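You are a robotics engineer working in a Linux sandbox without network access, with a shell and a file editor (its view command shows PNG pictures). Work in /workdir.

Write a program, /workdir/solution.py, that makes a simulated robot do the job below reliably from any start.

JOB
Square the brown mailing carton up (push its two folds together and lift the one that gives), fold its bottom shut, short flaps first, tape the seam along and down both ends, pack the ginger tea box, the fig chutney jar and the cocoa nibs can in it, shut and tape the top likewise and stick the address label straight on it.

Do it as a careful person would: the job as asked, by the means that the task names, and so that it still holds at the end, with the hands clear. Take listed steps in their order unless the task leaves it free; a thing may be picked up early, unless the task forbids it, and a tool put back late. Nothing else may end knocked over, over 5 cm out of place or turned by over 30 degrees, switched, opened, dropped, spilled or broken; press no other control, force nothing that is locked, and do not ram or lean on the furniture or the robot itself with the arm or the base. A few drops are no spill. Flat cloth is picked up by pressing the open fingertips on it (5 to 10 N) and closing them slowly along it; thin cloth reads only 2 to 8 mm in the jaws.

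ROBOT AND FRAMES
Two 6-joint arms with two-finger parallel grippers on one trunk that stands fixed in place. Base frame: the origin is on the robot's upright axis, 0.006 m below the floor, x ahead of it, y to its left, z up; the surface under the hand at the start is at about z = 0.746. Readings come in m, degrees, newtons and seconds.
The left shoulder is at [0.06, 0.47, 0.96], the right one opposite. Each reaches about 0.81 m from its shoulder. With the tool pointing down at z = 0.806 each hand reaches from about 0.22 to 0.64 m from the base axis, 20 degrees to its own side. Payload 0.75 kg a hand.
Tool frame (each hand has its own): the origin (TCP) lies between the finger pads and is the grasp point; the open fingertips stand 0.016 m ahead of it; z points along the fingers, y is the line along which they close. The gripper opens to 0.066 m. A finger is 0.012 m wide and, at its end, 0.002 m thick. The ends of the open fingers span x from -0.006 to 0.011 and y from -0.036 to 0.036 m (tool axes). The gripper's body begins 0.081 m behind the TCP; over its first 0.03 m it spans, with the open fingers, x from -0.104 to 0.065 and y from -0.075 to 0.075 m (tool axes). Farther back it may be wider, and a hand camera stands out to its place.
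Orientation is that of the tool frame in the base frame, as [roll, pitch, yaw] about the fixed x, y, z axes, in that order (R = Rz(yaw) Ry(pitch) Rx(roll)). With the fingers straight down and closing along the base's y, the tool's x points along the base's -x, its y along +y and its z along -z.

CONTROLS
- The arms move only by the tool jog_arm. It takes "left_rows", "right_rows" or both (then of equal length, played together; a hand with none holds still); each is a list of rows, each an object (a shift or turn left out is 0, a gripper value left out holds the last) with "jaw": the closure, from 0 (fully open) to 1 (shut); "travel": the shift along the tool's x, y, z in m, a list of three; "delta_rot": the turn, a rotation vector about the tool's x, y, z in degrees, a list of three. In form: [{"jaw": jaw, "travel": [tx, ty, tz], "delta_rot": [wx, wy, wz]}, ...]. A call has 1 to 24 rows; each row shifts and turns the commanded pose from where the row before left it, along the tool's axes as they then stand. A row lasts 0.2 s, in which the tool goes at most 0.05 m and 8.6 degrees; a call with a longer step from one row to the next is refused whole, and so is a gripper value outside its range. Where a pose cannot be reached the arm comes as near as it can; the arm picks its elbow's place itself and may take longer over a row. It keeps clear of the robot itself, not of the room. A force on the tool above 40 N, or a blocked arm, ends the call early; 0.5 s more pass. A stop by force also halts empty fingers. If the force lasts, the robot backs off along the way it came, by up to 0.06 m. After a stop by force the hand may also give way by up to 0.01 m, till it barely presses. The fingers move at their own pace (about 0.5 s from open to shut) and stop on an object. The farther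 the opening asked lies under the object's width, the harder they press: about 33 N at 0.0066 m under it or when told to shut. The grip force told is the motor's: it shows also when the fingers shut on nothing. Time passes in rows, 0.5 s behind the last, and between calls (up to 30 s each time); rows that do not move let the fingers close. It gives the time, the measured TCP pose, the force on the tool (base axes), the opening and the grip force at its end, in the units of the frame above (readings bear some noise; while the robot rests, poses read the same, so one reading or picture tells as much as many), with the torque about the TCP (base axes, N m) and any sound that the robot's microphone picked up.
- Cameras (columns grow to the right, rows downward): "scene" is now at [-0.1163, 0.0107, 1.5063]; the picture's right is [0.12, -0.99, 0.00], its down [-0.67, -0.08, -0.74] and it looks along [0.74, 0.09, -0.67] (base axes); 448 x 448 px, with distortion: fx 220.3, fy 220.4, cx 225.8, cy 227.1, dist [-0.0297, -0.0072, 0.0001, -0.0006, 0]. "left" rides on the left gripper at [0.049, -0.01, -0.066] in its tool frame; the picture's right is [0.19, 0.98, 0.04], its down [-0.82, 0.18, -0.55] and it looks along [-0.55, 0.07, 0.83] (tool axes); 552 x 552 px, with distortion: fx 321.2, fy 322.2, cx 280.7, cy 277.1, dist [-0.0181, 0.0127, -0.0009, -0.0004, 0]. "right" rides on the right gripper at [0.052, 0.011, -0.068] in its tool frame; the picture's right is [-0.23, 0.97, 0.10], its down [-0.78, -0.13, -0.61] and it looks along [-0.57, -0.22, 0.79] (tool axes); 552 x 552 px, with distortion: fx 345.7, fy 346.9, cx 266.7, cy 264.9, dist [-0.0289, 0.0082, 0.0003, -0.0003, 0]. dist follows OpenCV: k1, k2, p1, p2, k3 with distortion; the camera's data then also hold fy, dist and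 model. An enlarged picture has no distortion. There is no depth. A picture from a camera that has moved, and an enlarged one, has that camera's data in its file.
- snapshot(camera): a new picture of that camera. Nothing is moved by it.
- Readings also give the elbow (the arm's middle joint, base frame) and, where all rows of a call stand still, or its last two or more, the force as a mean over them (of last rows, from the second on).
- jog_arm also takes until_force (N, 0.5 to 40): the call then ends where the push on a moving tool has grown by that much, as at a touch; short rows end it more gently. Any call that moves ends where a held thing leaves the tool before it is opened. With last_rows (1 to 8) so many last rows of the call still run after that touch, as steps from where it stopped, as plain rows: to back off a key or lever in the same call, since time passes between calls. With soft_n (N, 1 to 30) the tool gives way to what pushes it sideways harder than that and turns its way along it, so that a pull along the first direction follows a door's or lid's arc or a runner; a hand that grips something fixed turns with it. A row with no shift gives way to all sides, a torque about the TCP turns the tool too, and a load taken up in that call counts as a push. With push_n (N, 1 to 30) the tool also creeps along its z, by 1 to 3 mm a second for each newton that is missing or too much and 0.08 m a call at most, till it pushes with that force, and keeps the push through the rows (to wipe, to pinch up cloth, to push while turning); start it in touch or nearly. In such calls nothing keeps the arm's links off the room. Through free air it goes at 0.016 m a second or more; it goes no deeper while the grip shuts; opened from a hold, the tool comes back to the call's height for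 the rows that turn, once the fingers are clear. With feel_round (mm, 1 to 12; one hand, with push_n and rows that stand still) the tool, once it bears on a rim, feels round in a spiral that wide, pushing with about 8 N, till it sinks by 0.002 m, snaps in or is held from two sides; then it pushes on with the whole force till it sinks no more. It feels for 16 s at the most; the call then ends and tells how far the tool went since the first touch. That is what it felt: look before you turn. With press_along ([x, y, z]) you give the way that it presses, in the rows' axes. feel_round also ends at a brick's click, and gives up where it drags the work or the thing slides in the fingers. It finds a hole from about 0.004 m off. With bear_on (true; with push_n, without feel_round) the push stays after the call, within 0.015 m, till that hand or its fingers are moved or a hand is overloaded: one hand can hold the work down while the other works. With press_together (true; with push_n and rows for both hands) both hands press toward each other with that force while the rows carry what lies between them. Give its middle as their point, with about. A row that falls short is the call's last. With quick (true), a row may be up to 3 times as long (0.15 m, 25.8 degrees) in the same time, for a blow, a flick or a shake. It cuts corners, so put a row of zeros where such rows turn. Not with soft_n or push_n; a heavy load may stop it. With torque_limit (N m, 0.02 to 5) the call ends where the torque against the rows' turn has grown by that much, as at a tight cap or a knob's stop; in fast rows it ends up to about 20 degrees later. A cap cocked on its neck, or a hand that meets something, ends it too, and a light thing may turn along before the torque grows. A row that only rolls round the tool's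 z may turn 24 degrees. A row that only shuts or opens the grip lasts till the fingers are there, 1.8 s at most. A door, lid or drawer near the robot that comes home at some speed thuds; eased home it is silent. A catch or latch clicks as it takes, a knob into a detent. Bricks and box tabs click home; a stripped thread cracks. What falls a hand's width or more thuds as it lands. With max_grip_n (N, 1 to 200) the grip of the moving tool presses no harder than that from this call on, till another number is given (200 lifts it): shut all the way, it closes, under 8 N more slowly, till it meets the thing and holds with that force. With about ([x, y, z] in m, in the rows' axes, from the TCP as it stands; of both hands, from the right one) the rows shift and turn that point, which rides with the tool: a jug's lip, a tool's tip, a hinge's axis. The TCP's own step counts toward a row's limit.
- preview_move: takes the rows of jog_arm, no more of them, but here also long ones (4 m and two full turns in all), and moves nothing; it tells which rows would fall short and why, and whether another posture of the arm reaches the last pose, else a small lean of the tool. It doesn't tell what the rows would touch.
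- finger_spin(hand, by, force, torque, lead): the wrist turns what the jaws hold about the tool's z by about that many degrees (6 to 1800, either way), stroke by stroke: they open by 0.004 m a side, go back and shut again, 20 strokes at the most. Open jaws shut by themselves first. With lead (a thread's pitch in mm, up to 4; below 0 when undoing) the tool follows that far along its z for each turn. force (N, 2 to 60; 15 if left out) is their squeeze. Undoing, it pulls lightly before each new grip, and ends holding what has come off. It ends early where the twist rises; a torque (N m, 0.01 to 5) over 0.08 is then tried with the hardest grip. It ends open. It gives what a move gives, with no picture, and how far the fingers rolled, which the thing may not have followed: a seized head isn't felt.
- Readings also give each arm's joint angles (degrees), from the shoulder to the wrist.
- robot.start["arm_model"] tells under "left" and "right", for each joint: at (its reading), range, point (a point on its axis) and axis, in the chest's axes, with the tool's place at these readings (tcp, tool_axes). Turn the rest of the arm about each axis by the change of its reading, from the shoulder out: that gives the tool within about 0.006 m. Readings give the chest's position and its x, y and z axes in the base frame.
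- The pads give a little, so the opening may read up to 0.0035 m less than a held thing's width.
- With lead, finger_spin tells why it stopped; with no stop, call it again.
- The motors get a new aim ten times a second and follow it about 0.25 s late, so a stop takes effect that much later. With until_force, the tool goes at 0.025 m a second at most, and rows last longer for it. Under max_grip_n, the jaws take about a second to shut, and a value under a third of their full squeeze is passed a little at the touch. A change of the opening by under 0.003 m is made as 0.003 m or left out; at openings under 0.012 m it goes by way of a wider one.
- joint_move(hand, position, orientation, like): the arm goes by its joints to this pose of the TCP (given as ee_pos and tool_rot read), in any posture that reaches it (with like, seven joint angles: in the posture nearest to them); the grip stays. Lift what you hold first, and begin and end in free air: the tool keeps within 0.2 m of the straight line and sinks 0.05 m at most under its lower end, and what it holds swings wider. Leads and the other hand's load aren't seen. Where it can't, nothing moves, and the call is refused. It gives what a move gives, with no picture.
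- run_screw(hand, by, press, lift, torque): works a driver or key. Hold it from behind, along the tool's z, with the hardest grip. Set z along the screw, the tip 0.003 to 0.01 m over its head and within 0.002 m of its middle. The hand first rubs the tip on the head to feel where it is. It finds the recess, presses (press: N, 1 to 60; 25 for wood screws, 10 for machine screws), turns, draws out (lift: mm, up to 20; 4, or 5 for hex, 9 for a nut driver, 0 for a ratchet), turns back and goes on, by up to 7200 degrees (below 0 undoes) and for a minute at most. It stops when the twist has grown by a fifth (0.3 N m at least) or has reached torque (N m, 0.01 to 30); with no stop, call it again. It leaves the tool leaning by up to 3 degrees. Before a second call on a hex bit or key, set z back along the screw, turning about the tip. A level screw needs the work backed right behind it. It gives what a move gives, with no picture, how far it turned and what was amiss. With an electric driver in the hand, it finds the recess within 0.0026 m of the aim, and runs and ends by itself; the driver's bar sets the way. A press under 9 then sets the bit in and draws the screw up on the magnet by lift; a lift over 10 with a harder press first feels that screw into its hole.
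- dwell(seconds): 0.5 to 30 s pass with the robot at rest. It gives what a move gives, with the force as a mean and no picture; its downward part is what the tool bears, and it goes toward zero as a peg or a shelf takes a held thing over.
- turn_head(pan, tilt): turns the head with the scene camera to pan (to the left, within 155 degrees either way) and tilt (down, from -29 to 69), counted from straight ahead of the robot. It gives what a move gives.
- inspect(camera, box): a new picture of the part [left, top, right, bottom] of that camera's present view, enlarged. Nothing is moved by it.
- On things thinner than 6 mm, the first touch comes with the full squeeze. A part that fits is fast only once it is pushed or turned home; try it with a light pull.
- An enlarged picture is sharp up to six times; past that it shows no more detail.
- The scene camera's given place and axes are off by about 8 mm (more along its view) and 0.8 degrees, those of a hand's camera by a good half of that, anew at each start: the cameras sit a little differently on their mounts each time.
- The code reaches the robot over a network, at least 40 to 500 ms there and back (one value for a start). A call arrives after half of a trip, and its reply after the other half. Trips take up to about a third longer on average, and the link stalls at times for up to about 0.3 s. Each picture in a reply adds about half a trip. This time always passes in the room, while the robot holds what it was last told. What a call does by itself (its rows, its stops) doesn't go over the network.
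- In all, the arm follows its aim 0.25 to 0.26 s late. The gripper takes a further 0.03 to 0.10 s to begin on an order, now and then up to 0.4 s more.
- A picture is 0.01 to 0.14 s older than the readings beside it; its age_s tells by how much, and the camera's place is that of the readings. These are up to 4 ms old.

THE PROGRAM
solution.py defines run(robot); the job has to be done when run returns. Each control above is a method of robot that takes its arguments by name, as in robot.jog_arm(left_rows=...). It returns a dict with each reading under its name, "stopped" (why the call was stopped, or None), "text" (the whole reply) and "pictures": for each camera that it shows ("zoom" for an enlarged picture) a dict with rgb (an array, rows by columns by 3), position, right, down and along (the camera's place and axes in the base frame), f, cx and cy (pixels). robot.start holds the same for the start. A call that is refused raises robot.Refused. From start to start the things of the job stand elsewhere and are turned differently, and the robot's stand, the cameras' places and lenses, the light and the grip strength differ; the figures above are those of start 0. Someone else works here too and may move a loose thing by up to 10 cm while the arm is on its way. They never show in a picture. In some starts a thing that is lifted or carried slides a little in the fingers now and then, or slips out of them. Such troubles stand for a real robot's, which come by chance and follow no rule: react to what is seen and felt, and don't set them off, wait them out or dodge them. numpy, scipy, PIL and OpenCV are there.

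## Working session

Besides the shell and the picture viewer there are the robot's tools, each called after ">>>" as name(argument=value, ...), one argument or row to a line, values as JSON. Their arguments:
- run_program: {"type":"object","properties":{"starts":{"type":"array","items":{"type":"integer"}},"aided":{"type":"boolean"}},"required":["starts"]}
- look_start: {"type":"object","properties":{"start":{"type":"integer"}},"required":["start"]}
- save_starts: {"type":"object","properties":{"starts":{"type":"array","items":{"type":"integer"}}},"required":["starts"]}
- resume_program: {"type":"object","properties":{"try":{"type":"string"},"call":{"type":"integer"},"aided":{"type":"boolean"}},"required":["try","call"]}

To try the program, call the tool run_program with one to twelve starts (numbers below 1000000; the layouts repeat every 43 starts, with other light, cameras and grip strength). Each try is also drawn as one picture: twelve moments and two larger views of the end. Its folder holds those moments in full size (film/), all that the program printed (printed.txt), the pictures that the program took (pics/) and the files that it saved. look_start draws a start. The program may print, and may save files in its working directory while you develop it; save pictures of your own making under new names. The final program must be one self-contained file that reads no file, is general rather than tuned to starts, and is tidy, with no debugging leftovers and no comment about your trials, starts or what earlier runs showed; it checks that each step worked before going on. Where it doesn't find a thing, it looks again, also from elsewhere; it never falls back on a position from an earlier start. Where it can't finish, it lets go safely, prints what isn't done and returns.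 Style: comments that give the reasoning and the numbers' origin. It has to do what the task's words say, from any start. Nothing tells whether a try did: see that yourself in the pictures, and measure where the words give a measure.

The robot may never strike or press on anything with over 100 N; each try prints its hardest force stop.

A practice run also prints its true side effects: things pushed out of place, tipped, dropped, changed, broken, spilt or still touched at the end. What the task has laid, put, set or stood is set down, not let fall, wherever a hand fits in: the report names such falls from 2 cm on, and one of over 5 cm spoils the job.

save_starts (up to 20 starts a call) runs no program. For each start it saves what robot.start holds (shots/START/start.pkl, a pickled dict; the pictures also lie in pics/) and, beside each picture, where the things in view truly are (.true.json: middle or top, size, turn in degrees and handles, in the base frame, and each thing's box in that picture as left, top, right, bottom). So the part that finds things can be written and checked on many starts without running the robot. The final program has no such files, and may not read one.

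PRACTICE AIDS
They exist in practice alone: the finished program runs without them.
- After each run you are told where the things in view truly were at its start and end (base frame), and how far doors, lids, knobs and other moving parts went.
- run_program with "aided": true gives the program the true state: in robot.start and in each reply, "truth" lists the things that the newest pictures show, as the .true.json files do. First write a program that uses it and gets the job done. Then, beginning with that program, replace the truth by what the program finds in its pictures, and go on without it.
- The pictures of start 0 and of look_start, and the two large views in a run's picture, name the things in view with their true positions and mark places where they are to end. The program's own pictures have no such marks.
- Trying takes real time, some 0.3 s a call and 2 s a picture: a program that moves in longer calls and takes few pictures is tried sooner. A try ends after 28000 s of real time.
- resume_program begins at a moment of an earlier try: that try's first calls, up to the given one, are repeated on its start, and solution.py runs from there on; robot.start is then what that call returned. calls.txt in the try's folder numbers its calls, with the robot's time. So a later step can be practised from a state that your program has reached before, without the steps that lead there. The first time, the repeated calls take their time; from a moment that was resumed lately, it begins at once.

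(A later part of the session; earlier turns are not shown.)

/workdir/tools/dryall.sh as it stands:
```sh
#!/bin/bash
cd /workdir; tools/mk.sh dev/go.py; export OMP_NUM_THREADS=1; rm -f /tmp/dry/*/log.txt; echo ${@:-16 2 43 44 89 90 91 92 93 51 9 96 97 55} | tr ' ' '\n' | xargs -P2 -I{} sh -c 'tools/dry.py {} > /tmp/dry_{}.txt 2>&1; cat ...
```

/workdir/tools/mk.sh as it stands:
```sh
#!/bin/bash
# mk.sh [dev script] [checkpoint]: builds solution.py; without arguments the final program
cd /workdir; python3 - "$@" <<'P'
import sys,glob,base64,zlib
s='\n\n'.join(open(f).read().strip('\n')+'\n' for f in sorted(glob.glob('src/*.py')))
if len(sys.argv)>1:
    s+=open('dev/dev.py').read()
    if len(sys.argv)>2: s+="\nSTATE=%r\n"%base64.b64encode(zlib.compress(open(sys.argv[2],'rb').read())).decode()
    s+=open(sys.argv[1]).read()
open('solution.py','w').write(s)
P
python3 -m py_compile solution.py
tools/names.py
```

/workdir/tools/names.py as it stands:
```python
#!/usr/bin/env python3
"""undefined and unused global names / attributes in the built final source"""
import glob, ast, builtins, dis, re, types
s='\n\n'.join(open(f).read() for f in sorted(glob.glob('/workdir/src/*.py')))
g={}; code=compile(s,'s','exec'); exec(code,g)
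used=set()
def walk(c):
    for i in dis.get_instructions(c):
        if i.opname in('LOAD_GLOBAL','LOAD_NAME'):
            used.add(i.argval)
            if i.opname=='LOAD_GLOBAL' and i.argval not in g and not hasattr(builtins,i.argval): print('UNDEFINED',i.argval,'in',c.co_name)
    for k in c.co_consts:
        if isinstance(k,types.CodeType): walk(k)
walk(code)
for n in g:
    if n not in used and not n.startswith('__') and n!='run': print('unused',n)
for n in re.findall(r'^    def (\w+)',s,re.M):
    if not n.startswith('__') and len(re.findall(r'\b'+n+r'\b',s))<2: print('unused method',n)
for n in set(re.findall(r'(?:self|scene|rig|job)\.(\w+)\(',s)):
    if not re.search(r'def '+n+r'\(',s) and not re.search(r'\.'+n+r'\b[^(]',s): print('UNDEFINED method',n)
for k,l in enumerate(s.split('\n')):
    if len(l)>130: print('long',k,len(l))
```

View /tmp/m.png

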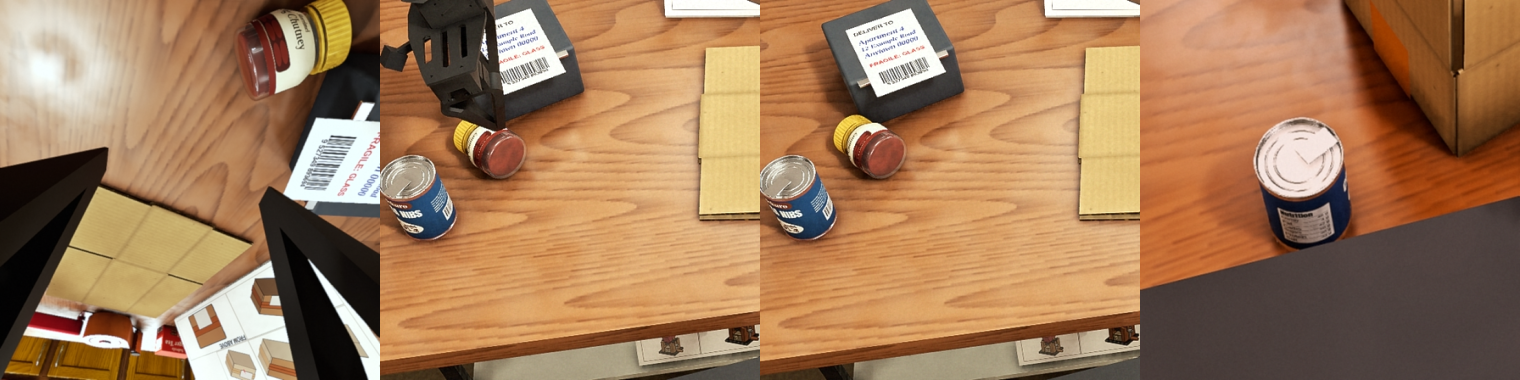

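```bash
cd /workdir && for s in 130 138 139 144 146; do echo "-- $s: $(grep -E 'TROUBLE|taped down|look label ' runs/108_start$s/log.txt | cut -c1-110 | tr -s ' ' | tr '\n' ';')"; done; cat tools/ends.py | head -20; python3 tools/ends.py 108_start130 108_start138 108_start139 108_start144 108_start146
```

```text
-- 130:  227 taped down 0.026;TROUBLE n=227 tape: the tape does not run along the seam and down both ends; 289 taped down 0.060; 456 taped down 0.060; 480 look label q0.99 (0.341 -0.237 -69) moved [ 6 -1] true [0.335, -0.243, 0.847] -159.0 [0.847, 0.847];
-- 138:  231 taped down 0.060;TROUBLE n=292 pack bring pick grip: the jaws did not close on the cocoa nibs can; 436 taped down 0.060; 465 look label q0.99 (0.344 -0.226 -72) moved [ 5 -3] true [0.34, -0.228, 0.852] -162.0 [0.852, 0.852];
-- 139:  219 taped down 0.060; 385 taped down 0.060; 415 look label q0.99 (0.334 -0.215 -71) moved [ 6 -3] true [0.329, -0.213, 0.854] -161.0 [0.853, 0.854];
-- 144:  217 taped down 0.060; 396 taped down 0.060; 422 look label q0.99 (0.342 -0.216 -73) moved [4 0] true [0.343, -0.219, 0.849] -163.0 [0.848, 0.849];
-- 146:  195 taped down 0.060;TROUBLE n=221 pack draw_out trace _logged_play play: a move was stopped: stopped in row 22 (left hand): the fo;TROUBLE n=232 pack draw_out trace _logged_play play: a move was stopped: stopped in row 18 (left hand): the fo;TROUBLE n=280 pack pick trace _logged_play play: a move was stopped: stopped in row 5 (right hand): the held t; 394 taped down 0.060; 422 look label q0.98 (0.342 -0.203 -70) moved [-2 -4] true [0.345, -0.204, 0.848] -160.0 [0.847, 0.848];
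#!/usr/bin/env python3
# ends.py RUNPREFIX...: the left end after each strip
exec(open('/workdir/tools/lab.py').read())
ims=[]; out=[]
for R in sorted(sum((glob.glob('/workdir/runs/%s*'%a) for a in sys.argv[1:]),[])):
    pend=False; st=''
    for l in open(R+'/log.txt'):
        if l.startswith('== '): st=l.split()[1]
        if ' rolled ' in l: pend=True
        m=re.match(r'\s+(\d+) look taped_carton q(\S+) \((\S+) (\S+) (\S+)\)',l)
        if m and pend and float(m[2])>.66:
            pend=False; sc=job_of(R).scene; v=view_at(R,int(m[1]),sc.seat); rim=BOTTOM_UP if st=='4' else UPRIGHT
            s=Outline(taped_carton,standing((float(m[3]),float(m[4]),sc.table),float(m[5])),x=.002,y=.002,yaw=1,rim=(rim,rim),skew=(82,98)).fit([v])
            y,d=np.meshgrid(np.linspace(.09,-.09,150),np.linspace(-.03,.08,92)); P=np.dstack([-END-CARD/2+y*cos(s.skew)+np.maximum(-d,0),y,rim+2*CARD-np.maximum(d,0)])
            im=cv2.remap(v.rgb,v.project(s.pose@P).astype(np.float32),None,1); v.__dict__.pop('edges',0); name='%s %s n%s'%(R.split('start')[1],st,m[1]); out.append((name,v,s))
            im=np.uint8(255*(im/255)**.7)
            for k in (0,.022,.044): im[int((k+.03)/.11*91),:8]=(0,255,0)
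            cv2.putText(im,name,(2,12),0,.42,(0,0,0),1); ims.append(im)
sheet(ims,8); open('/tmp/ends.pkl','wb').write(dumps(out))
```

View /tmp/m.png

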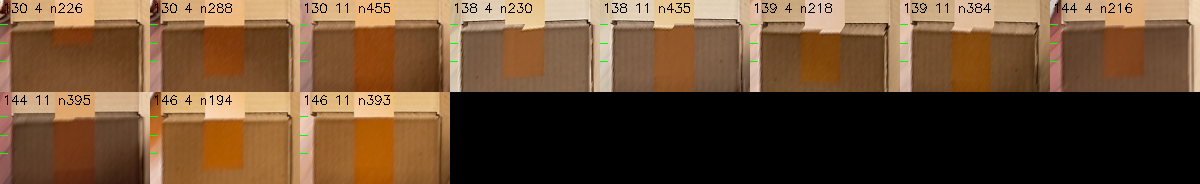

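```bash
cd /workdir && cp -r src old/src_1030 && tools/dryall.sh 16 97 9 92 2>&1 | tail -12; tools/mk.sh dev/go.py; grep -c STATE solution.py
```

```text
== dry 16: 280 calls, 13 pics, sim 891 s, cpu 12 s
== dry 97: 309 calls, 14 pics, sim 940 s, cpu 13 s
== dry 92: 314 calls, 13 pics, sim 902 s, cpu 11 s
== dry 9: 298 calls, 13 pics, sim 934 s, cpu 12 s
2
```

>>> run_program(
  starts=[174,175,176,177,179,189,172,178,180,183],
  aided=true,
)

```text
start 174: the program ran to its end; ended at 616 s after 235 calls; force stops 0; side effects: none; picture: runs/110_start174/film.png
truly, at the start (base frame, m): brown mailing carton middle [0.313, -0.285, 0.749], turned -88.0 degrees; ginger tea box middle [0.279, 0.022, 0.778], turned 71.0 degrees; brown mailing carton inside top [0.269, -0.286, 0.825], turned -88.0 degrees; fig chutney jar middle [0.354, -0.038, 0.78], turned -92.0 degrees; cocoa nibs can middle [0.392, 0.022, 0.782], turned -105.0 degrees; address label middle [0.505, 0.017, 0.822], turned -119.0 degrees; label feeder middle [0.527, 0.004, 0.784], turned -119.0 degrees; brown mailing carton back wall middle [0.317, -0.435, 0.758], turned to 178.0 degrees (shut 90.0, open 0.0); brown mailing carton back bottom flap middle [0.229, -0.437, 0.758], turned to 0.0 degrees (shut 90.0, open 0.0); brown mailing carton back top flap middle [0.406, -0.433, 0.758], turned to 0.0 degrees (shut 90.0, open 0.0); brown mailing carton left top flap middle [0.397, -0.248, 0.755], turned to 0.0 degrees (shut 90.0, open 0.0); brown mailing carton left wall middle [0.312, -0.25, 0.755], turned to 2.0 degrees (shut 90.0, open 0.0); brown mailing carton front bottom flap middle [0.224, -0.287, 0.749], turned to 0.0 degrees (shut 90.0, open 0.0); brown mailing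 carton front top flap middle [0.402, -0.283, 0.749], turned to 0.0 degrees (shut 90.0, open 0.0); brown mailing carton left bottom flap middle [0.227, -0.252, 0.755], turned to 0.0 degrees (shut 90.0, open 0.0); red tape gun middle [0.235, -0.655, 0.776], turned -14.0 degrees
truly, at the end (base frame, m): brown mailing carton middle [0.313, -0.285, 0.749], turned -88.0 degrees; ginger tea box middle [0.279, 0.022, 0.778], turned 71.0 degrees; brown mailing carton inside top [0.269, -0.286, 0.825], turned -88.0 degrees; fig chutney jar middle [0.354, -0.038, 0.78], turned -92.0 degrees; cocoa nibs can middle [0.397, 0.024, 0.782], turned -106.0 degrees; address label middle [0.505, 0.017, 0.822], turned -119.0 degrees; brown mailing carton left top flap middle [0.397, -0.248, 0.755], turned to 0.0 degrees (shut 90.0, open 0.0); brown mailing carton front top flap middle [0.402, -0.283, 0.749], turned to 0.0 degrees (shut 90.0, open 0.0); label feeder middle [0.527, 0.004, 0.784], turned -119.0 degrees; carton leaflet middle [0.634, -0.341, 0.88], turned -104.0 degrees; brown mailing carton left wall middle [0.312, -0.25, 0.755], turned to 2.0 degrees (shut 90.0, open 0.0); brown mailing carton back top flap middle [0.406, -0.433, 0.758], turned to 0.0 degrees (shut 90.0, open 0.0); brown mailing carton left bottom flap middle [0.227, -0.252, 0.755], turned to 0.0 degrees (shut 90.0, open 0.0); brown mailing carton back wall middle [0.317, -0.435, 0.758], turned to 178.0 degrees (shut 90.0, open 0.0); brown mailing carton back bottom flap middle [0.229, -0.437, 0.758], turned to 0.0 degrees (shut 90.0, open 0.0)
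truly, parts that move: brown mailing carton back wall turns from 90 (shut) to 0 (open) degrees: 178 at the start, 178 to 178 on the way, 178 at the end; brown mailing carton back bottom flap turns from 90 (shut) to 0 (open) degrees: 0 at the start, 0 to 0 on the way, 0 at the end; brown mailing carton back top flap turns from 90 (shut) to 0 (open) degrees: 0 at the start, 0 to 0 on the way, 0 at the end; brown mailing carton left top flap turns from 90 (shut) to 0 (open) degrees: 0 at the start, 0 to 0 on the way, 0 at the end; brown mailing carton left wall turns from 90 (shut) to 0 (open) degrees: 2 at the start, 2 to 2 on the way, 2 at the end; brown mailing carton front bottom flap turns from 90 (shut) to 0 (open) degrees: 0 at the start, 0 to 0 on the way, 0 at the end; brown mailing carton front top flap turns from 90 (shut) to 0 (open) degrees: 0 at the start, 0 to 0 on the way, 0 at the end; brown mailing carton left bottom flap turns from 90 (shut) to 0 (open) degrees: 0 at the start, 0 to 0 on the way, 0 at the end
TROUBLE n=87 survey locate: the tape gun is nowhere to be seen
Trying again, as the tape gun is nowhere to be seen.
TROUBLE n=171 square_up make_room clear bring put_down: the cocoa nibs can has slipped out of the hand
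Trying again, as the cocoa nibs can has slipped out of the hand.
TROUBLE n=187 square_up make_room clear bring put_down: the cocoa nibs can has slipped out of the hand
Trying again, as the cocoa nibs can has slipped out of the hand.
TROUBLE n=203 square_up make_room clear bring put_down: the cocoa nibs can has slipped out of the hand
Trying again, as the cocoa nibs can has slipped out of the hand.
TROUBLE n=219 square_up make_room clear bring put_down: the cocoa nibs can has slipped out of the hand
Trying again, as the cocoa nibs can has slipped out of the hand.
TROUBLE n=235 square_up make_room clear bring put_down: the cocoa nibs can has slipped out of the hand
Stopped in 1 square the carton up

start 175: the program ran to its end; ended at 1221 s after 457 calls; force stops 0; side effects: none; picture: runs/110_start175/film.png
truly, at the start (base frame, m): brown mailing carton middle [0.411, -0.128, 0.746], turned -84.0 degrees; ginger tea box middle [0.304, 0.187, 0.773], turned -94.0 degrees; brown mailing carton inside top [0.367, -0.133, 0.823], turned -84.0 degrees; fig chutney jar middle [0.39, 0.102, 0.777], turned -91.0 degrees; cocoa nibs can middle [0.382, 0.24, 0.78], turned -103.0 degrees; address label middle [0.526, 0.162, 0.819], turned -98.0 degrees; brown mailing carton front bottom flap middle [0.323, -0.138, 0.746], turned to 0.0 degrees (shut 90.0, open 0.0); brown mailing carton left wall middle [0.407, -0.093, 0.752], turned to 2.0 degrees (shut 90.0, open 0.0); brown mailing carton left bottom flap middle [0.323, -0.102, 0.752], turned to 0.0 degrees (shut 90.0, open 0.0); brown mailing carton back wall middle [0.427, -0.277, 0.755], turned to 178.0 degrees (shut 90.0, open 0.0); brown mailing carton back bottom flap middle [0.339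, -0.287, 0.755], turned to 0.0 degrees (shut 90.0, open 0.0); brown mailing carton front top flap middle [0.499, -0.118, 0.746], turned to 0.0 degrees (shut 90.0, open 0.0); brown mailing carton left top flap middle [0.492, -0.084, 0.752], turned to 0.0 degrees (shut 90.0, open 0.0); brown mailing carton back top flap middle [0.516, -0.267, 0.755], turned to 0.0 degrees (shut 90.0, open 0.0); red tape gun middle [0.419, -0.467, 0.773], turned 21.0 degrees; carton leaflet middle [0.721, -0.157, 0.877], turned -86.0 degrees
truly, at the end (base frame, m): brown mailing carton middle [0.426, -0.195, 0.797], turned -74.0 degrees; ginger tea box middle [0.374, -0.24, 0.78], turned 4.0 degrees; fig chutney jar middle [0.304, -0.21, 0.783], turned 63.0 degrees; cocoa nibs can middle [0.348, -0.174, 0.787], turned -138.0 degrees; address label middle [0.334, -0.225, 0.849], turned -162.0 degrees; red tape gun middle [0.418, -0.469, 0.773], turned 19.0 degrees; brown mailing carton right top flap middle [0.373, -0.288, 0.843], turned to 89.9 degrees (shut 90.0, open 0.0); brown mailing carton right wall middle [0.383, -0.325, 0.797], turned to 89.4 degrees (shut 90.0, open 0.0)
truly, parts that move: brown mailing carton front bottom flap turns from 90 (shut) to 0 (open) degrees: 0 at the start, 0 to 90.6 on the way, 90 at the end; brown mailing carton left wall turns from 90 (shut) to 0 (open) degrees: 2 at the start, 2 to 131.8 on the way, 89.4 at the end; brown mailing carton left bottom flap turns from 90 (shut) to 0 (open) degrees: 0 at the start, 0 to 95.7 on the way, 89.7 at the end; brown mailing carton back wall turns from 90 (shut) to 0 (open) degrees: 178 at the start, 48.2 to 178 on the way, 90.6 at the end; brown mailing carton back bottom flap turns from 90 (shut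) to 0 (open) degrees: 0 at the start, 0 to 90.3 on the way, 90 at the end; brown mailing carton front top flap turns from 90 (shut) to 0 (open) degrees: 0 at the start, 0 to 90.3 on the way, 90.2 at the end; brown mailing carton left top flap turns from 90 (shut) to 0 (open) degrees: 0 at the start, 0 to 95.4 on the way, 89.9 at the end; brown mailing carton back top flap turns from 90 (shut) to 0 (open) degrees: 0 at the start, -0.2 to 90.3 on the way, 90.2 at the end
TROUBLE n=107 square_up make_room clear bring put_down: the ginger tea box has slipped out of the hand
Trying again, as the ginger tea box has slipped out of the hand.
The end

start 176: the program ran to its end; ended at 1354 s after 523 calls; force stops 5, the hardest at 48 N; side effects: none; picture: runs/110_start176/film.png
truly, at the start (base frame, m): ginger tea box middle [0.374, 0.075, 0.774], turned -54.0 degrees; brown mailing carton inside top [0.438, -0.205, 0.822], turned -104.0 degrees; fig chutney jar middle [0.465, 0.042, 0.777], turned -108.0 degrees; cocoa nibs can middle [0.458, 0.189, 0.782], turned -136.0 degrees; address label middle [0.607, 0.073, 0.819], turned -76.0 degrees; brown mailing carton back wall middle [0.445, -0.362, 0.755], turned to 178.0 degrees (shut 90.0, open 0.0); brown mailing carton back bottom flap middle [0.359, -0.34, 0.755], turned to 0.0 degrees (shut 90.0, open 0.0); brown mailing carton front bottom flap middle [0.395, -0.195, 0.746], turned to 0.0 degrees (shut 90.0, open 0.0); brown mailing carton back top flap middle [0.531, -0.383, 0.755], turned to 0.0 degrees (shut 90.0, open 0.0); brown mailing carton left wall middle [0.49, -0.182, 0.752], turned to 2.0 degrees (shut 90.0, open 0.0); brown mailing carton left bottom flap middle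 [0.407, -0.162, 0.752], turned to 0.0 degrees (shut 90.0, open 0.0); brown mailing carton front top flap middle [0.568, -0.238, 0.746], turned to 0.0 degrees (shut 90.0, open 0.0); brown mailing carton left top flap middle [0.572, -0.203, 0.752], turned to 0.0 degrees (shut 90.0, open 0.0); carton leaflet middle [0.738, -0.332, 0.876], turned -105.0 degrees; red tape gun middle [0.399, -0.568, 0.773], turned -15.0 degrees
truly, at the end (base frame, m): brown mailing carton middle [0.468, -0.167, 0.796], turned -69.0 degrees; address label middle [0.381, -0.201, 0.849], turned -156.0 degrees; red tape gun middle [0.398, -0.57, 0.773], turned -15.0 degrees
truly, parts that move: brown mailing carton back wall turns from 90 (shut) to 0 (open) degrees: 178 at the start, 45 to 178 on the way, 90.2 at the end; brown mailing carton back bottom flap turns from 90 (shut) to 0 (open) degrees: 0 at the start, 0 to 90.3 on the way, 90 at the end; brown mailing carton front bottom flap turns from 90 (shut) to 0 (open) degrees: 0 at the start, 0 to 90.6 on the way, 90 at the end; brown mailing carton back top flap turns from 90 (shut) to 0 (open) degrees: 0 at the start, -0.6 to 90.8 on the way, 90.2 at the end; brown mailing carton left wall turns from 90 (shut) to 0 (open) degrees: 2 at the start, 2 to 135 on the way, 89.8 at the end; brown mailing carton left bottom flap turns from 90 (shut) to 0 (open) degrees: 0 at the start, 0 to 95.7 on the way, 89.7 at the end; brown mailing carton front top flap turns from 90 (shut) to 0 (open) degrees: 0 at the start, 0 to 90.3 on the way, 90.2 at the end; brown mailing carton left top flap turns from 90 (shut) to 0 (open) degrees: 0 at the start, 0 to 99.5 on the way, 89.9 at the end
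TROUBLE n=124 square_up both trace _logged_play play: a move was stopped: stopped in row 7 (right hand): the force on the tool passed its limit at 47 N (the readings are from after the stop); the commanded pose is now the measured one
Trying again, as a move was stopped: stopped in row 7 (right hand): the force on the tool passed its limit at 47 N (the readings are from after the stop); the commanded pose is now the measured one.
TROUBLE n=137 square_up both trace _logged_play play: a move was stopped: stopped in row 8 (right hand): the force on the tool passed its limit at 48 N (the readings are from after the stop); the commanded pose is now the measured one
Trying again, as a move was stopped: stopped in row 8 (right hand): the force on the tool passed its limit at 48 N (the readings are from after the stop); the commanded pose is now the measured one.
TROUBLE n=155 square_up both trace _logged_play play: a move was stopped: stopped in row 7 (right hand): the force on the tool passed its limit at 42 N (the readings are from after the stop); the commanded pose is now the measured one
Trying again, as a move was stopped: stopped in row 7 (right hand): the force on the tool passed its limit at 42 N (the readings are from after the stop); the commanded pose is now the measured one.
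TROUBLE n=168 square_up both trace _logged_play play: a move was stopped: stopped in row 7 (right hand): the force on the tool passed its limit at 44 N (the readings are from after the stop); the commanded pose is now the measured one
Trying again, as a move was stopped: stopped in row 7 (right hand): the force on the tool passed its limit at 44 N (the readings are from after the stop); the commanded pose is now the measured one.
TROUBLE n=429 tape lay_strip roll_tape press trace _logged_play play: a move was stopped: stopped in row 5 (left hand): the force on the tool passed its limit at 40 N (the readings are from after the stop); the commanded pose is now the measured one
Trying again, as a move was stopped: stopped in row 5 (left hand): the force on the tool passed its limit at 40 N (the readings are from after the stop); the commanded pose is now the measured one.
The end

start 177: the program ran to its end; ended at 1214 s after 426 calls; force stops 0; side effects: none; picture: runs/110_start177/film.png
truly, at the start (base frame, m): brown mailing carton middle [0.369, -0.336, 0.74], turned -85.0 degrees; ginger tea box middle [0.266, -0.006, 0.77], turned -122.0 degrees; brown mailing carton inside top [0.324, -0.34, 0.817], turned -85.0 degrees; fig chutney jar middle [0.413, -0.089, 0.772], turned -102.0 degrees; cocoa nibs can middle [0.365, 0.008, 0.776], turned -103.0 degrees; address label middle [0.521, -0.028, 0.814], turned -84.0 degrees; brown mailing carton front bottom flap middle [0.28, -0.344, 0.74], turned to 0.0 degrees (shut 90.0, open 0.0); brown mailing carton left bottom flap middle [0.281, -0.309, 0.747], turned to 0.0 degrees (shut 90.0, open 0.0); brown mailing carton back bottom flap middle [0.294, -0.494, 0.75], turned to 0.0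 degrees (shut 90.0, open 0.0); label feeder middle [0.546, -0.026, 0.776], turned -84.0 degrees; brown mailing carton left wall middle [0.365, -0.301, 0.747], turned to 2.0 degrees (shut 90.0, open 0.0); brown mailing carton back wall middle [0.382, -0.486, 0.75], turned to 178.0 degrees (shut 90.0, open 0.0); brown mailing carton left top flap middle [0.45, -0.294, 0.747], turned to 0.0 degrees (shut 90.0, open 0.0); brown mailing carton front top flap middle [0.457, -0.328, 0.74], turned to 0.0 degrees (shut 90.0, open 0.0); brown mailing carton back top flap middle [0.471, -0.478, 0.75], turned to 0.0 degrees (shut 90.0, open 0.0); carton leaflet middle [0.675, -0.357, 0.871], turned -95.0 degrees
truly, at the end (base frame, m): brown mailing carton middle [0.429, -0.203, 0.791], turned -72.0 degrees; ginger tea box middle [0.381, -0.25, 0.776], turned 6.0 degrees; fig chutney jar middle [0.305, -0.222, 0.777], turned 118.0 degrees; cocoa nibs can middle [0.359, -0.179, 0.783], turned 11.0 degrees; address label middle [0.339, -0.231, 0.844], turned -159.0 degrees; red tape gun middle [0.338, -0.76, 0.768], turned -67.0 degrees; brown mailing carton right top flap middle [0.38, -0.297, 0.838], turned to 89.9 degrees (shut 90.0, open 0.0)
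truly, parts that move: brown mailing carton front bottom flap turns from 90 (shut) to 0 (open) degrees: 0 at the start, 0 to 90.3 on the way, 90 at the end; brown mailing carton left bottom flap turns from 90 (shut) to 0 (open) degrees: 0 at the start, 0 to 93.7 on the way, 89.7 at the end; brown mailing carton back bottom flap turns from 90 (shut) to 0 (open) degrees: 0 at the start, 0 to 90.3 on the way, 90 at the end; brown mailing carton left wall turns from 90 (shut) to 0 (open) degrees: 2 at the start, 2 to 135 on the way, 89.8 at the end; brown mailing carton back wall turns from 90 (shut) to 0 (open) degrees: 178 at the start, 45 to 178 on the way, 90.2 at the end; brown mailing carton left top flap turns from 90 (shut) to 0 (open) degrees: 0 at the start, 0 to 91.1 on the way, 89.9 at the end; brown mailing carton front top flap turns from 90 (shut) to 0 (open) degrees: 0 at the start, -0.4 to 90.3 on the way, 90.2 at the end; brown mailing carton back top flap turns from 90 (shut) to 0 (open) degrees: 0 at the start, -3.9 to 90.3 on the way, 90.2 at the end
The end

start 179: the program ran to its end; ended at 1086 s after 408 calls; force stops 1, the hardest at 40 N; side effects: none; picture: runs/110_start179/film.png
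truly, at the start (base frame, m): brown mailing carton middle [0.357, -0.229, 0.748], turned -100.0 degrees; ginger tea box middle [0.3, 0.059, 0.775], turned 54.0 degrees; brown mailing carton inside top [0.313, -0.221, 0.825], turned -100.0 degrees; fig chutney jar middle [0.397, -0.012, 0.78], turned -106.0 degrees; cocoa nibs can middle [0.397, 0.07, 0.782], turned -91.0 degrees; address label middle [0.55, 0.031, 0.822], turned -98.0 degrees; brown mailing carton back top flap middle [0.419, -0.391, 0.758], turned to 0.0 degrees (shut 90.0, open 0.0); brown mailing carton back wall middle [0.332, -0.376, 0.758], turned to 178.0 degrees (shut 90.0, open 0.0); brown mailing carton front top flap middle [0.444, -0.243, 0.748], turned to 0.0 degrees (shut 90.0, open 0.0); label feeder middle [0.576, 0.028, 0.784], turned -98.0 degrees; brown mailing carton back bottom flap middle [0.244, -0.362, 0.758], turned to 0.0 degrees (shut 90.0, open 0.0); brown mailing carton left top flap middle [0.446, -0.208, 0.755], turned to 0.0 degrees (shut 90.0, open 0.0); brown mailing carton left wall middle [0.362, -0.194, 0.755], turned to 2.0 degrees (shut 90.0, open 0.0); carton leaflet middle [0.67, -0.384, 0.879], turned -108.0 degrees; brown mailing carton left bottom flap middle [0.279, -0.18, 0.755], turned to 0.0 degrees (shut 90.0, open 0.0); brown mailing carton front bottom flap middle [0.269, -0.214, 0.748], turned to 0.0 degrees (shut 90.0, open 0.0)
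truly, at the end (base frame, m): brown mailing carton middle [0.427, -0.195, 0.799], turned -75.0 degrees; ginger tea box middle [0.378, -0.238, 0.782], turned 2.0 degrees; fig chutney jar middle [0.3, -0.204, 0.785], turned 110.0 degrees; cocoa nibs can middle [0.359, -0.167, 0.789], turned -160.0 degrees; address label middle [0.336, -0.219, 0.852], turned -163.0 degrees; red tape gun middle [0.255, -0.642, 0.776], turned -6.0 degrees
truly, parts that move: brown mailing carton back top flap turns from 90 (shut) to 0 (open) degrees: 0 at the start, 0 to 90.9 on the way, 90.2 at the end; brown mailing carton back wall turns from 90 (shut) to 0 (open) degrees: 178 at the start, 49.9 to 178 on the way, 90.4 at the end; brown mailing carton front top flap turns from 90 (shut) to 0 (open) degrees: 0 at the start, -0.4 to 90.3 on the way, 90.2 at the end; brown mailing carton back bottom flap turns from 90 (shut) to 0 (open) degrees: 0 at the start, -0.5 to 90.3 on the way, 90 at the end; brown mailing carton left top flap turns from 90 (shut) to 0 (open) degrees: 0 at the start, -0.4 to 98.6 on the way, 89.9 at the end; brown mailing carton left wall turns from 90 (shut) to 0 (open) degrees: 2 at the start, 2 to 130.1 on the way, 89.6 at the end; brown mailing carton left bottom flap turns from 90 (shut) to 0 (open) degrees: 0 at the start, 0 to 97.7 on the way, 89.7 at the end; brown mailing carton front bottom flap turns from 90 (shut) to 0 (open) degrees: 0 at the start, 0 to 90.3 on the way, 90 at the end
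TROUBLE n=85 square_up make_room clear bring pick grip: the jaws did not close on the ginger tea box
Trying again, as the jaws did not close on the ginger tea box.
TROUBLE n=134 square_up both trace _logged_play play: a move was stopped: stopped in row 4 (right hand): the force on the tool passed its limit at 40 N (the readings are from after the stop); the commanded pose is now the measured one
Trying again, as a move was stopped: stopped in row 4 (right hand): the force on the tool passed its limit at 40 N (the readings are from after the stop); the commanded pose is now the measured one.
The end

start 189: the program ran to its end; ended at 1133 s after 398 calls; force stops 0; side effects: none; picture: runs/110_start189/film.png
truly, at the start (base frame, m): brown mailing carton middle [0.414, -0.112, 0.744], turned -89.0 degrees; ginger tea box middle [0.217, 0.195, 0.774], turned -88.0 degrees; brown mailing carton inside top [0.369, -0.113, 0.821], turned -89.0 degrees; fig chutney jar middle [0.298, 0.149, 0.776], turned -53.0 degrees; cocoa nibs can middle [0.287, 0.214, 0.782], turned -131.0 degrees; address label middle [0.42, 0.239, 0.818], turned -100.0 degrees; brown mailing carton left bottom flap middle [0.328, -0.079, 0.751], turned to 0.0 degrees (shut 90.0, open 0.0); brown mailing carton front bottom flap middle [0.325, -0.114, 0.744], turned to 0.0 degrees (shut 90.0, open 0.0); brown mailing carton left wall middle [0.413, -0.077, 0.751], turned to 2.0 degrees (shut 90.0, open 0.0); brown mailing carton back bottom flap middle [0.329, -0.264, 0.754], turned to 0.0 degrees (shut 90.0, open 0.0); label feeder middle [0.446, 0.235, 0.78], turned -100.0 degrees; brown mailing carton back wall middle [0.417, -0.262, 0.754], turned to 178.0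 degrees (shut 90.0, open 0.0); brown mailing carton left top flap middle [0.498, -0.075, 0.751], turned to 0.0 degrees (shut 90.0, open 0.0); brown mailing carton front top flap middle [0.503, -0.11, 0.744], turned to 0.0 degrees (shut 90.0, open 0.0); brown mailing carton back top flap middle [0.506, -0.26, 0.754], turned to 0.0 degrees (shut 90.0, open 0.0)
truly, at the end (base frame, m): brown mailing carton middle [0.441, -0.171, 0.795], turned -71.0 degrees; ginger tea box middle [0.395, -0.221, 0.781], turned -174.0 degrees; fig chutney jar middle [0.321, -0.19, 0.781], turned 73.0 degrees; cocoa nibs can middle [0.373, -0.16, 0.789], turned -45.0 degrees; address label middle [0.35, -0.204, 0.848], turned -160.0 degrees; label feeder middle [0.446, 0.234, 0.78], turned -100.0 degrees; red tape gun middle [0.389, -0.431, 0.772], turned -26.0 degrees
truly, parts that move: brown mailing carton left bottom flap turns from 90 (shut) to 0 (open) degrees: 0 at the start, 0 to 93.5 on the way, 89.7 at the end; brown mailing carton front bottom flap turns from 90 (shut) to 0 (open) degrees: 0 at the start, -0.8 to 90.3 on the way, 90 at the end; brown mailing carton left wall turns from 90 (shut) to 0 (open) degrees: 2 at the start, 2 to 129.5 on the way, 89.2 at the end; brown mailing carton back bottom flap turns from 90 (shut) to 0 (open) degrees: 0 at the start, -1.5 to 90.3 on the way, 90 at the end; brown mailing carton back wall turns from 90 (shut) to 0 (open) degrees: 178 at the start, 50.5 to 178 on the way, 90.8 at the end; brown mailing carton left top flap turns from 90 (shut) to 0 (open) degrees: 0 at the start, 0 to 95.9 on the way, 89.9 at the end; brown mailing carton front top flap turns from 90 (shut) to 0 (open) degrees: 0 at the start, -0.2 to 90.3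 on the way, 90.2 at the end; brown mailing carton back top flap turns from 90 (shut) to 0 (open) degrees: 0 at the start, 0 to 90.3 on the way, 90.2 at the end
The end

start 172: the program ran to its end; ended at 1356 s after 487 calls; force stops 0; side effects: none; picture: runs/110_start172/film.png
truly, at the start (base frame, m): brown mailing carton middle [0.482, -0.117, 0.747], turned -112.0 degrees; ginger tea box middle [0.352, 0.154, 0.776], turned -26.0 degrees; brown mailing carton inside top [0.44, -0.101, 0.824], turned -112.0 degrees; fig chutney jar middle [0.478, 0.081, 0.779], turned -93.0 degrees; cocoa nibs can middle [0.447, 0.244, 0.783], turned -76.0 degrees; address label middle [0.584, 0.161, 0.821], turned -112.0 degrees; brown mailing carton back bottom flap middle [0.343, -0.223, 0.757], turned to 0.0 degrees (shut 90.0, open 0.0); brown mailing carton front bottom flap middle [0.399, -0.084, 0.747], turned to 0.0 degrees (shut 90.0, open 0.0); brown mailing carton left bottom flap middle [0.416, -0.053, 0.754], turned to 0.0 degrees (shut 90.0, open 0.0); brown mailing carton back wall middle [0.426, -0.256, 0.757], turned to 178.0 degrees (shut 90.0, open 0.0); brown mailing carton left wall middle [0.495, -0.085, 0.754], turned to 2.0 degrees (shut 90.0, open 0.0); label feeder middle [0.608, 0.151, 0.783], turned -112.0 degrees; brown mailing carton back top flap middle [0.508, -0.289, 0.757], turned to 0.0 degrees (shut 90.0, open 0.0); brown mailing carton left top flap middle [0.574, -0.116, 0.754], turned to 0.0 degrees (shut 90.0, open 0.0); brown mailing carton front top flap middle [0.564, -0.15, 0.747], turned to 0.0 degrees (shut 90.0, open 0.0)
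truly, at the end (base frame, m): brown mailing carton middle [0.472, -0.167, 0.798], turned -67.0 degrees; ginger tea box middle [0.423, -0.218, 0.782], turned 9.0 degrees; fig chutney jar middle [0.352, -0.196, 0.784], turned 97.0 degrees; cocoa nibs can middle [0.399, -0.15, 0.79], turned 163.0 degrees; address label middle [0.386, -0.206, 0.851], turned -155.0 degrees; red tape gun middle [0.421, -0.497, 0.775], turned 34.0 degrees
truly, parts that move: brown mailing carton back bottom flap turns from 90 (shut) to 0 (open) degrees: 0 at the start, 0 to 90.3 on the way, 90 at the end; brown mailing carton front bottom flap turns from 90 (shut) to 0 (open) degrees: 0 at the start, 0 to 90.3 on the way, 90 at the end; brown mailing carton left bottom flap turns from 90 (shut) to 0 (open) degrees: 0 at the start, 0 to 91.2 on the way, 89.7 at the end; brown mailing carton back wall turns from 90 (shut) to 0 (open) degrees: 178 at the start, 51.3 to 178 on the way, 91.5 at the end; brown mailing carton left wall turns from 90 (shut) to 0 (open) degrees: 2 at the start, 2 to 128.7 on the way, 88.5 at the end; brown mailing carton back top flap turns from 90 (shut) to 0 (open) degrees: 0 at the start, -0.1 to 90.3 on the way, 90.2 at the end; brown mailing carton left top flap turns from 90 (shut) to 0 (open) degrees: 0 at the start, 0 to 97.3 on the way, 89.9 at the end; brown mailing carton front top flap turns from 90 (shut) to 0 (open) degrees: 0 at the start, 0 to 90.3 on the way, 90.2 at the end
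TROUBLE n=219 tape: the tape does not run along the seam and down both ends
Trying again, as the tape does not run along the seam and down both ends.
The end

start 178: the program ran to its end; ended at 782 s after 319 calls; force stops 0; side effects: parcel gun is still touched; picture: runs/110_start178/film.png
truly, at the start (base frame, m): brown mailing carton middle [0.374, -0.269, 0.743], turned -117.0 degrees; ginger tea box middle [0.236, -0.011, 0.77], turned -100.0 degrees; brown mailing carton inside top [0.334, -0.249, 0.82], turned -117.0 degrees; fig chutney jar middle [0.334, -0.039, 0.774], turned -111.0 degrees; cocoa nibs can middle [0.415, 0.044, 0.775], turned -113.0 degrees; address label middle [0.495, -0.046, 0.816], turned -88.0 degrees; brown mailing carton back wall middle [0.307, -0.403, 0.752], turned to 178.0 degrees (shut 90.0, open 0.0); brown mailing carton back bottom flap middle [0.227, -0.363, 0.752], turned to 0.0 degrees (shut 90.0, open 0.0); brown mailing carton back top flap middle [0.386, -0.443, 0.752], turned to 0.0 degrees (shut 90.0, open 0.0); brown mailing carton left wall middle [0.39, -0.237, 0.749], turned to 2.0 degrees (shut 90.0, open 0.0); brown mailing carton front bottom flap middle [0.295, -0.229, 0.743], turned to 0.0 degrees (shut 90.0, open 0.0); brown mailing carton left bottom flap middle [0.314, -0.199, 0.749], turned to 0.0 degrees (shut 90.0, open 0.0); brown mailing carton front top flap middle [0.453, -0.309, 0.743], turned to 0.0 degrees (shut 90.0, open 0.0); brown mailing carton left top flap middle [0.466, -0.275, 0.749], turned to 0.0 degrees (shut 90.0, open 0.0); label feeder middle [0.521, -0.045, 0.779], turned -88.0 degrees; carton leaflet middle [0.639, -0.461, 0.874], turned -101.0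 degrees
truly, at the end (base frame, m): brown mailing carton middle [0.288, -0.193, 0.868], turned -65.0 degrees; ginger tea box middle [0.622, -0.171, 0.77], turned -153.0 degrees; fig chutney jar middle [0.476, 0.077, 0.774], turned -149.0 degrees; cocoa nibs can middle [0.452, -0.583, 0.775], turned -69.0 degrees; address label middle [0.495, -0.046, 0.816], turned -88.0 degrees; red tape gun middle [0.397, -0.503, 1.041], turned 110.0 degrees; brown mailing carton right bottom flap middle [0.389, -0.229, 0.916], turned to 87.7 degrees (shut 90.0, open 0.0); carton leaflet middle [0.639, -0.461, 0.874], turned -101.0 degrees; brown mailing carton front bottom flap middle [0.315, -0.18, 0.942], turned to 52.0 degrees (shut 90.0, open 0.0); brown mailing carton back bottom flap middle [0.401, -0.143, 0.942], turned to 52.4 degrees (shut 90.0, open 0.0); brown mailing carton back wall middle [0.428, -0.131, 0.868], turned to 90.8 degrees (shut 90.0, open 0.0)
truly, parts that move: brown mailing carton back wall turns from 90 (shut) to 0 (open) degrees: 178 at the start, 45 to 178 on the way, 90.8 at the end; brown mailing carton back bottom flap turns from 90 (shut) to 0 (open) degrees: 0 at the start, 0 to 90.3 on the way, 52.4 at the end; brown mailing carton back top flap turns from 90 (shut) to 0 (open) degrees: 0 at the start, -4.3 to 2.2 on the way, 0.7 at the end; brown mailing carton left wall turns from 90 (shut) to 0 (open) degrees: 2 at the start, 2 to 135 on the way, 89.2 at the end; brown mailing carton front bottom flap turns from 90 (shut) to 0 (open) degrees: 0 at the start, 0 to 90.3 on the way, 52 at the end; brown mailing carton left bottom flap turns from 90 (shut) to 0 (open) degrees: 0 at the start, 0 to 93.6 on the way, 87.6 at the end; brown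 mailing carton front top flap turns from 90 (shut) to 0 (open) degrees: 0 at the start, 0 to 4.7 on the way, 1.4 at the end; brown mailing carton left top flap turns from 90 (shut) to 0 (open) degrees: 0 at the start, 0 to 8.2 on the way, 1.2 at the end
TROUBLE n=194 tape: the gun has slid out to the fingertips
Trying again, as the gun has slid out to the fingertips.
TROUBLE n=221 tape: the gun has slid out to the fingertips
Trying again, as the gun has slid out to the fingertips.
TROUBLE n=261 tape lay_strip: the tape does not stick
Trying again, as the tape does not stick.
TROUBLE n=291 tape: the gun has slid out to the fingertips
Trying again, as the gun has slid out to the fingertips.
TROUBLE n=319 tape: the gun has slid out to the fingertips
Stopped in 4 tape the bottom

start 180: the program ran to its end; ended at 1231 s after 491 calls; force stops 0; side effects: none; picture: runs/110_start180/film.png
truly, at the start (base frame, m): brown mailing carton middle [0.426, -0.286, 0.742], turned -87.0 degrees; ginger tea box middle [0.343, 0.043, 0.77], turned -103.0 degrees; brown mailing carton inside top [0.381, -0.288, 0.819], turned -87.0 degrees; fig chutney jar middle [0.429, -0.023, 0.773], turned -105.0 degrees; cocoa nibs can middle [0.422, 0.106, 0.778], turned -110.0 degrees; address label middle [0.543, -0.006, 0.816], turned -99.0 degrees; label feeder middle [0.569, -0.01, 0.778], turned -99.0 degrees; brown mailing carton left bottom flap middle [0.339, -0.255, 0.749], turned to 0.0 degrees (shut 90.0, open 0.0); brown mailing carton left wall middle [0.424, -0.25, 0.749], turned to 2.0 degrees (shut 90.0, open 0.0); brown mailing carton back wall middle [0.433, -0.435, 0.751], turned to 178.0 degrees (shut 90.0, open 0.0); brown mailing carton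 back bottom flap middle [0.345, -0.44, 0.751], turned to 0.0 degrees (shut 90.0, open 0.0); brown mailing carton left top flap middle [0.509, -0.246, 0.749], turned to 0.0 degrees (shut 90.0, open 0.0); brown mailing carton front bottom flap middle [0.337, -0.29, 0.742], turned to 0.0 degrees (shut 90.0, open 0.0); brown mailing carton back top flap middle [0.522, -0.431, 0.751], turned to 0.0 degrees (shut 90.0, open 0.0); brown mailing carton front top flap middle [0.515, -0.281, 0.742], turned to 0.0 degrees (shut 90.0, open 0.0); red tape gun middle [0.406, -0.642, 0.769], turned 1.0 degrees
truly, at the end (base frame, m): brown mailing carton middle [0.443, -0.186, 0.793], turned -72.0 degrees; ginger tea box middle [0.397, -0.23, 0.776], turned 5.0 degrees; fig chutney jar middle [0.322, -0.204, 0.779], turned 85.0 degrees; cocoa nibs can middle [0.371, -0.165, 0.785], turned -114.0 degrees; address label middle [0.355, -0.219, 0.845], turned -160.0 degrees; red tape gun middle [0.407, -0.639, 0.769], turned -2.0 degrees
truly, parts that move: brown mailing carton left bottom flap turns from 90 (shut) to 0 (open) degrees: 0 at the start, 0 to 96.3 on the way, 89.7 at the end; brown mailing carton left wall turns from 90 (shut) to 0 (open) degrees: 2 at the start, 2 to 135 on the way, 87.5 at the end; brown mailing carton back wall turns from 90 (shut) to 0 (open) degrees: 178 at the start, 45 to 178 on the way, 92.5 at the end; brown mailing carton back bottom flap turns from 90 (shut) to 0 (open) degrees: 0 at the start, -1.5 to 90.3 on the way, 90 at the end; brown mailing carton left top flap turns from 90 (shut) to 0 (open) degrees: 0 at the start, 0 to 96.8 on the way, 89.9 at the end; brown mailing carton front bottom flap turns from 90 (shut) to 0 (open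) degrees: 0 at the start, -1.3 to 90.4 on the way, 90 at the end; brown mailing carton back top flap turns from 90 (shut) to 0 (open) degrees: 0 at the start, -3.5 to 90.7 on the way, 90.2 at the end; brown mailing carton front top flap turns from 90 (shut) to 0 (open) degrees: 0 at the start, 0 to 90.3 on the way, 90.2 at the end
TROUBLE n=221 tape lay_strip: the tape does not stick
Trying again, as the tape does not stick.
The end

start 183: the program ran to its end; ended at 1362 s after 515 calls; force stops 0; side effects: none; picture: runs/110_start183/film.png
truly, at the start (base frame, m): brown mailing carton middle [0.437, -0.247, 0.734], turned -74.0 degrees; ginger tea box middle [0.225, 0.112, 0.764], turned 127.0 degrees; brown mailing carton inside top [0.394, -0.26, 0.811], turned -74.0 degrees; fig chutney jar middle [0.325, 0.009, 0.765], turned -78.0 degrees; cocoa nibs can middle [0.31, 0.104, 0.765], turned -62.0 degrees; address label middle [0.443, 0.059, 0.807], turned -65.0 degrees; label feeder middle [0.467, 0.07, 0.769], turned -65.0 degrees; brown mailing carton back bottom flap middle [0.394, -0.416, 0.742], turned to 0.4 degrees (shut 90.0, open 0.0); red tape gun middle [0.469, -0.569, 0.761], turned -49.0 degrees; brown mailing carton back wall middle [0.479, -0.391, 0.743], turned to 178.0 degrees (shut 90.0, open 0.0); brown mailing carton back top flap middle [0.564, -0.366, 0.743], turned to 0.0 degrees (shut 90.0, open 0.0); brown mailing carton front bottom flap middle [0.352, -0.273, 0.734], turned to 0.0 degrees (shut 90.0, open 0.0); brown mailing carton left bottom flap middle [0.345, -0.238, 0.74], turned to 0.0 degrees (shut 90.0, open 0.0); brown mailing carton left wall middle [0.427, -0.214, 0.74], turned to 2.0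 degrees (shut 90.0, open 0.0); brown mailing carton front top flap middle [0.522, -0.222, 0.734], turned to 0.0 degrees (shut 90.0, open 0.0); brown mailing carton left top flap middle [0.508, -0.19, 0.74], turned to 0.0 degrees (shut 90.0, open 0.0)
truly, at the end (base frame, m): brown mailing carton middle [0.452, -0.172, 0.784], turned -69.0 degrees; ginger tea box middle [0.406, -0.22, 0.77], turned 8.0 degrees; fig chutney jar middle [0.332, -0.192, 0.771], turned -129.0 degrees; cocoa nibs can middle [0.382, -0.15, 0.772], turned -61.0 degrees; address label middle [0.364, -0.208, 0.837], turned -160.0 degrees; red tape gun middle [0.475, -0.574, 0.761], turned -51.0 degrees
truly, parts that move: brown mailing carton back bottom flap turns from 90 (shut) to 0 (open) degrees: 0.4 at the start, 0.4 to 90.3 on the way, 90 at the end; brown mailing carton back wall turns from 90 (shut) to 0 (open) degrees: 178 at the start, 48.2 to 178 on the way, 90.6 at the end; brown mailing carton back top flap turns from 90 (shut) to 0 (open) degrees: 0 at the start, -0.4 to 90.8 on the way, 90.2 at the end; brown mailing carton front bottom flap turns from 90 (shut) to 0 (open) degrees: 0 at the start, 0 to 90.3 on the way, 90 at the end; brown mailing carton left bottom flap turns from 90 (shut) to 0 (open) degrees: 0 at the start, 0 to 97.2 on the way, 89.7 at the end; brown mailing carton left wall turns from 90 (shut) to 0 (open) degrees: 2 at the start, 2 to 131.8 on the way, 89.4 at the end; brown mailing carton front top flap turns from 90 (shut) to 0 (open) degrees: 0 at the start, -0.2 to 90.3 on the way, 90.2 at the end; brown mailing carton left top flap turns from 90 (shut) to 0 (open) degrees: 0 at the start, 0 to 98.1 on the way, 89.9 at the end
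TROUBLE n=261 tape: the tape does not run along the seam and down both ends
Trying again, as the tape does not run along the seam and down both ends.
The end
```

```bash
cd /workdir && grep -v "true tilt" runs/110_start174/log.txt | cut -c1-135 | awk 'NR>4 && NR<38'
```

```text
  56 look leaflet q0.95 (0.543 -0.325 -15) moved [ 0 -1]  err [-2 -6] -1 
  60 look flat_carton q0.91 (0.312 -0.288 -89) moved [0 0] 
  61 look tape_gun q0.57 (0.245 -0.623 -72) moved [ 0 -1]  err [10 32] -58 
  62 look tape_gun q0.02 (0.541 -0.223 -87) moved [ 8 10]  err [306 432] -73 
  63 look tape_gun q-0.01 (0.593 -0.108 -96) moved [0 2]  err [358 547] -82 
  65 look tape_gun(hand) q0.49 (0.250 -0.619 -80) moved [5 3]  err [15 36] -66 
  68 look tape_gun(hand) q0.09 (0.548 -0.251 -86) moved [ 16 -19]  err [313 404] -72 
  71 look tape_gun(hand) q0.08 (0.582 -0.126 -94) moved [-11 -17]  err [347 529] -80 
  76 look tape_gun q0.59 (0.245 -0.623 -71) moved [1 0]  err [10 32] -57 
  77 look tape_gun q0.02 (0.541 -0.223 -87) moved [ 8 10]  err [306 432] -73 
  78 look tape_gun q-0.01 (0.593 -0.108 -96) moved [0 2]  err [358 547] -82 
  80 look tape_gun(hand) q0.49 (0.250 -0.620 -78) moved [6 3]  err [15 35] -64 
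  83 look tape_gun(hand) q0.08 (0.550 -0.252 -84) moved [ 18 -20]  err [315 403] -70 
  86 look tape_gun(hand) q0.13 (0.572 -0.122 -96) moved [-21 -13]  err [337 533] -82 
TROUBLE n=87 survey locate: the tape gun is nowhere to be seen
Trying again, as the tape gun is nowhere to be seen.
  101 look flat_carton q0.91 (0.312 -0.288 -89) moved [0 0] 
  102 look flat_carton q0.32 (0.500 0.001 -108) moved [ 8 18] 
  103 look flat_carton q0.42 (0.474 -0.684 -103) moved [11 -3] 
   TXT 124 left hand out of reach, approached as far as the arm can: row 20 (row 20: the arm can't take that pose from this posture; sh
  149 look leaflet q0.71 (0.557 -0.326 -14) moved [0 0]  err [13 -7] -0 
  153 look flat_carton q0.67 (0.327 -0.289 -89) moved [ 0 -1] 
  154 look tape_gun q0.68 (0.242 -0.671 -12) moved [ 1 -3]  err [  7 -16] 2 
  155 look feeder q0.73 (0.540 0.009 -119) moved [0 2]  err [13  4] -0 
  156 look tea_box q0.94 (0.292 0.025 -109) moved [0 0] length=0.0876 width=0.0442 height=0.056 err [13  3] 0 [0.084, 0.043, 0.063]
  157 look can q0.93 (0.402 0.026 -90) moved [1 0] width=0.0599 height=0.0681 err [10  4] 0 [0.058, 0.058, 0.069]
  158 look jar q0.91 (0.364 -0.036 -90) moved [-3  0] width=0.054 height=0.0672 err [10  2] 0 [0.052, 0.052, 0.066]
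== 1 square the carton up n=159 t=383
  160 look flat_carton q0.67 (0.327 -0.289 -89) moved [0 0] 
  spot (0.350 -0.215 -76) 0.009 ['gin', 'coc', 'fig'] 3s
  spot (0.342 -0.244 -83) 0.013 ['gin', 'coc', 'fig'] 1s
  161 enter right 0.010 #4 [59. 40. 60. -5. 72. 30.] ['pick', 'hover']
  164 look can(hand) q0.90 (0.387 0.034 -90) moved [-15   8] width=0.0588 height=0.0684 err [-5 12] 0 [0.058, 0.058, 0.069]
```

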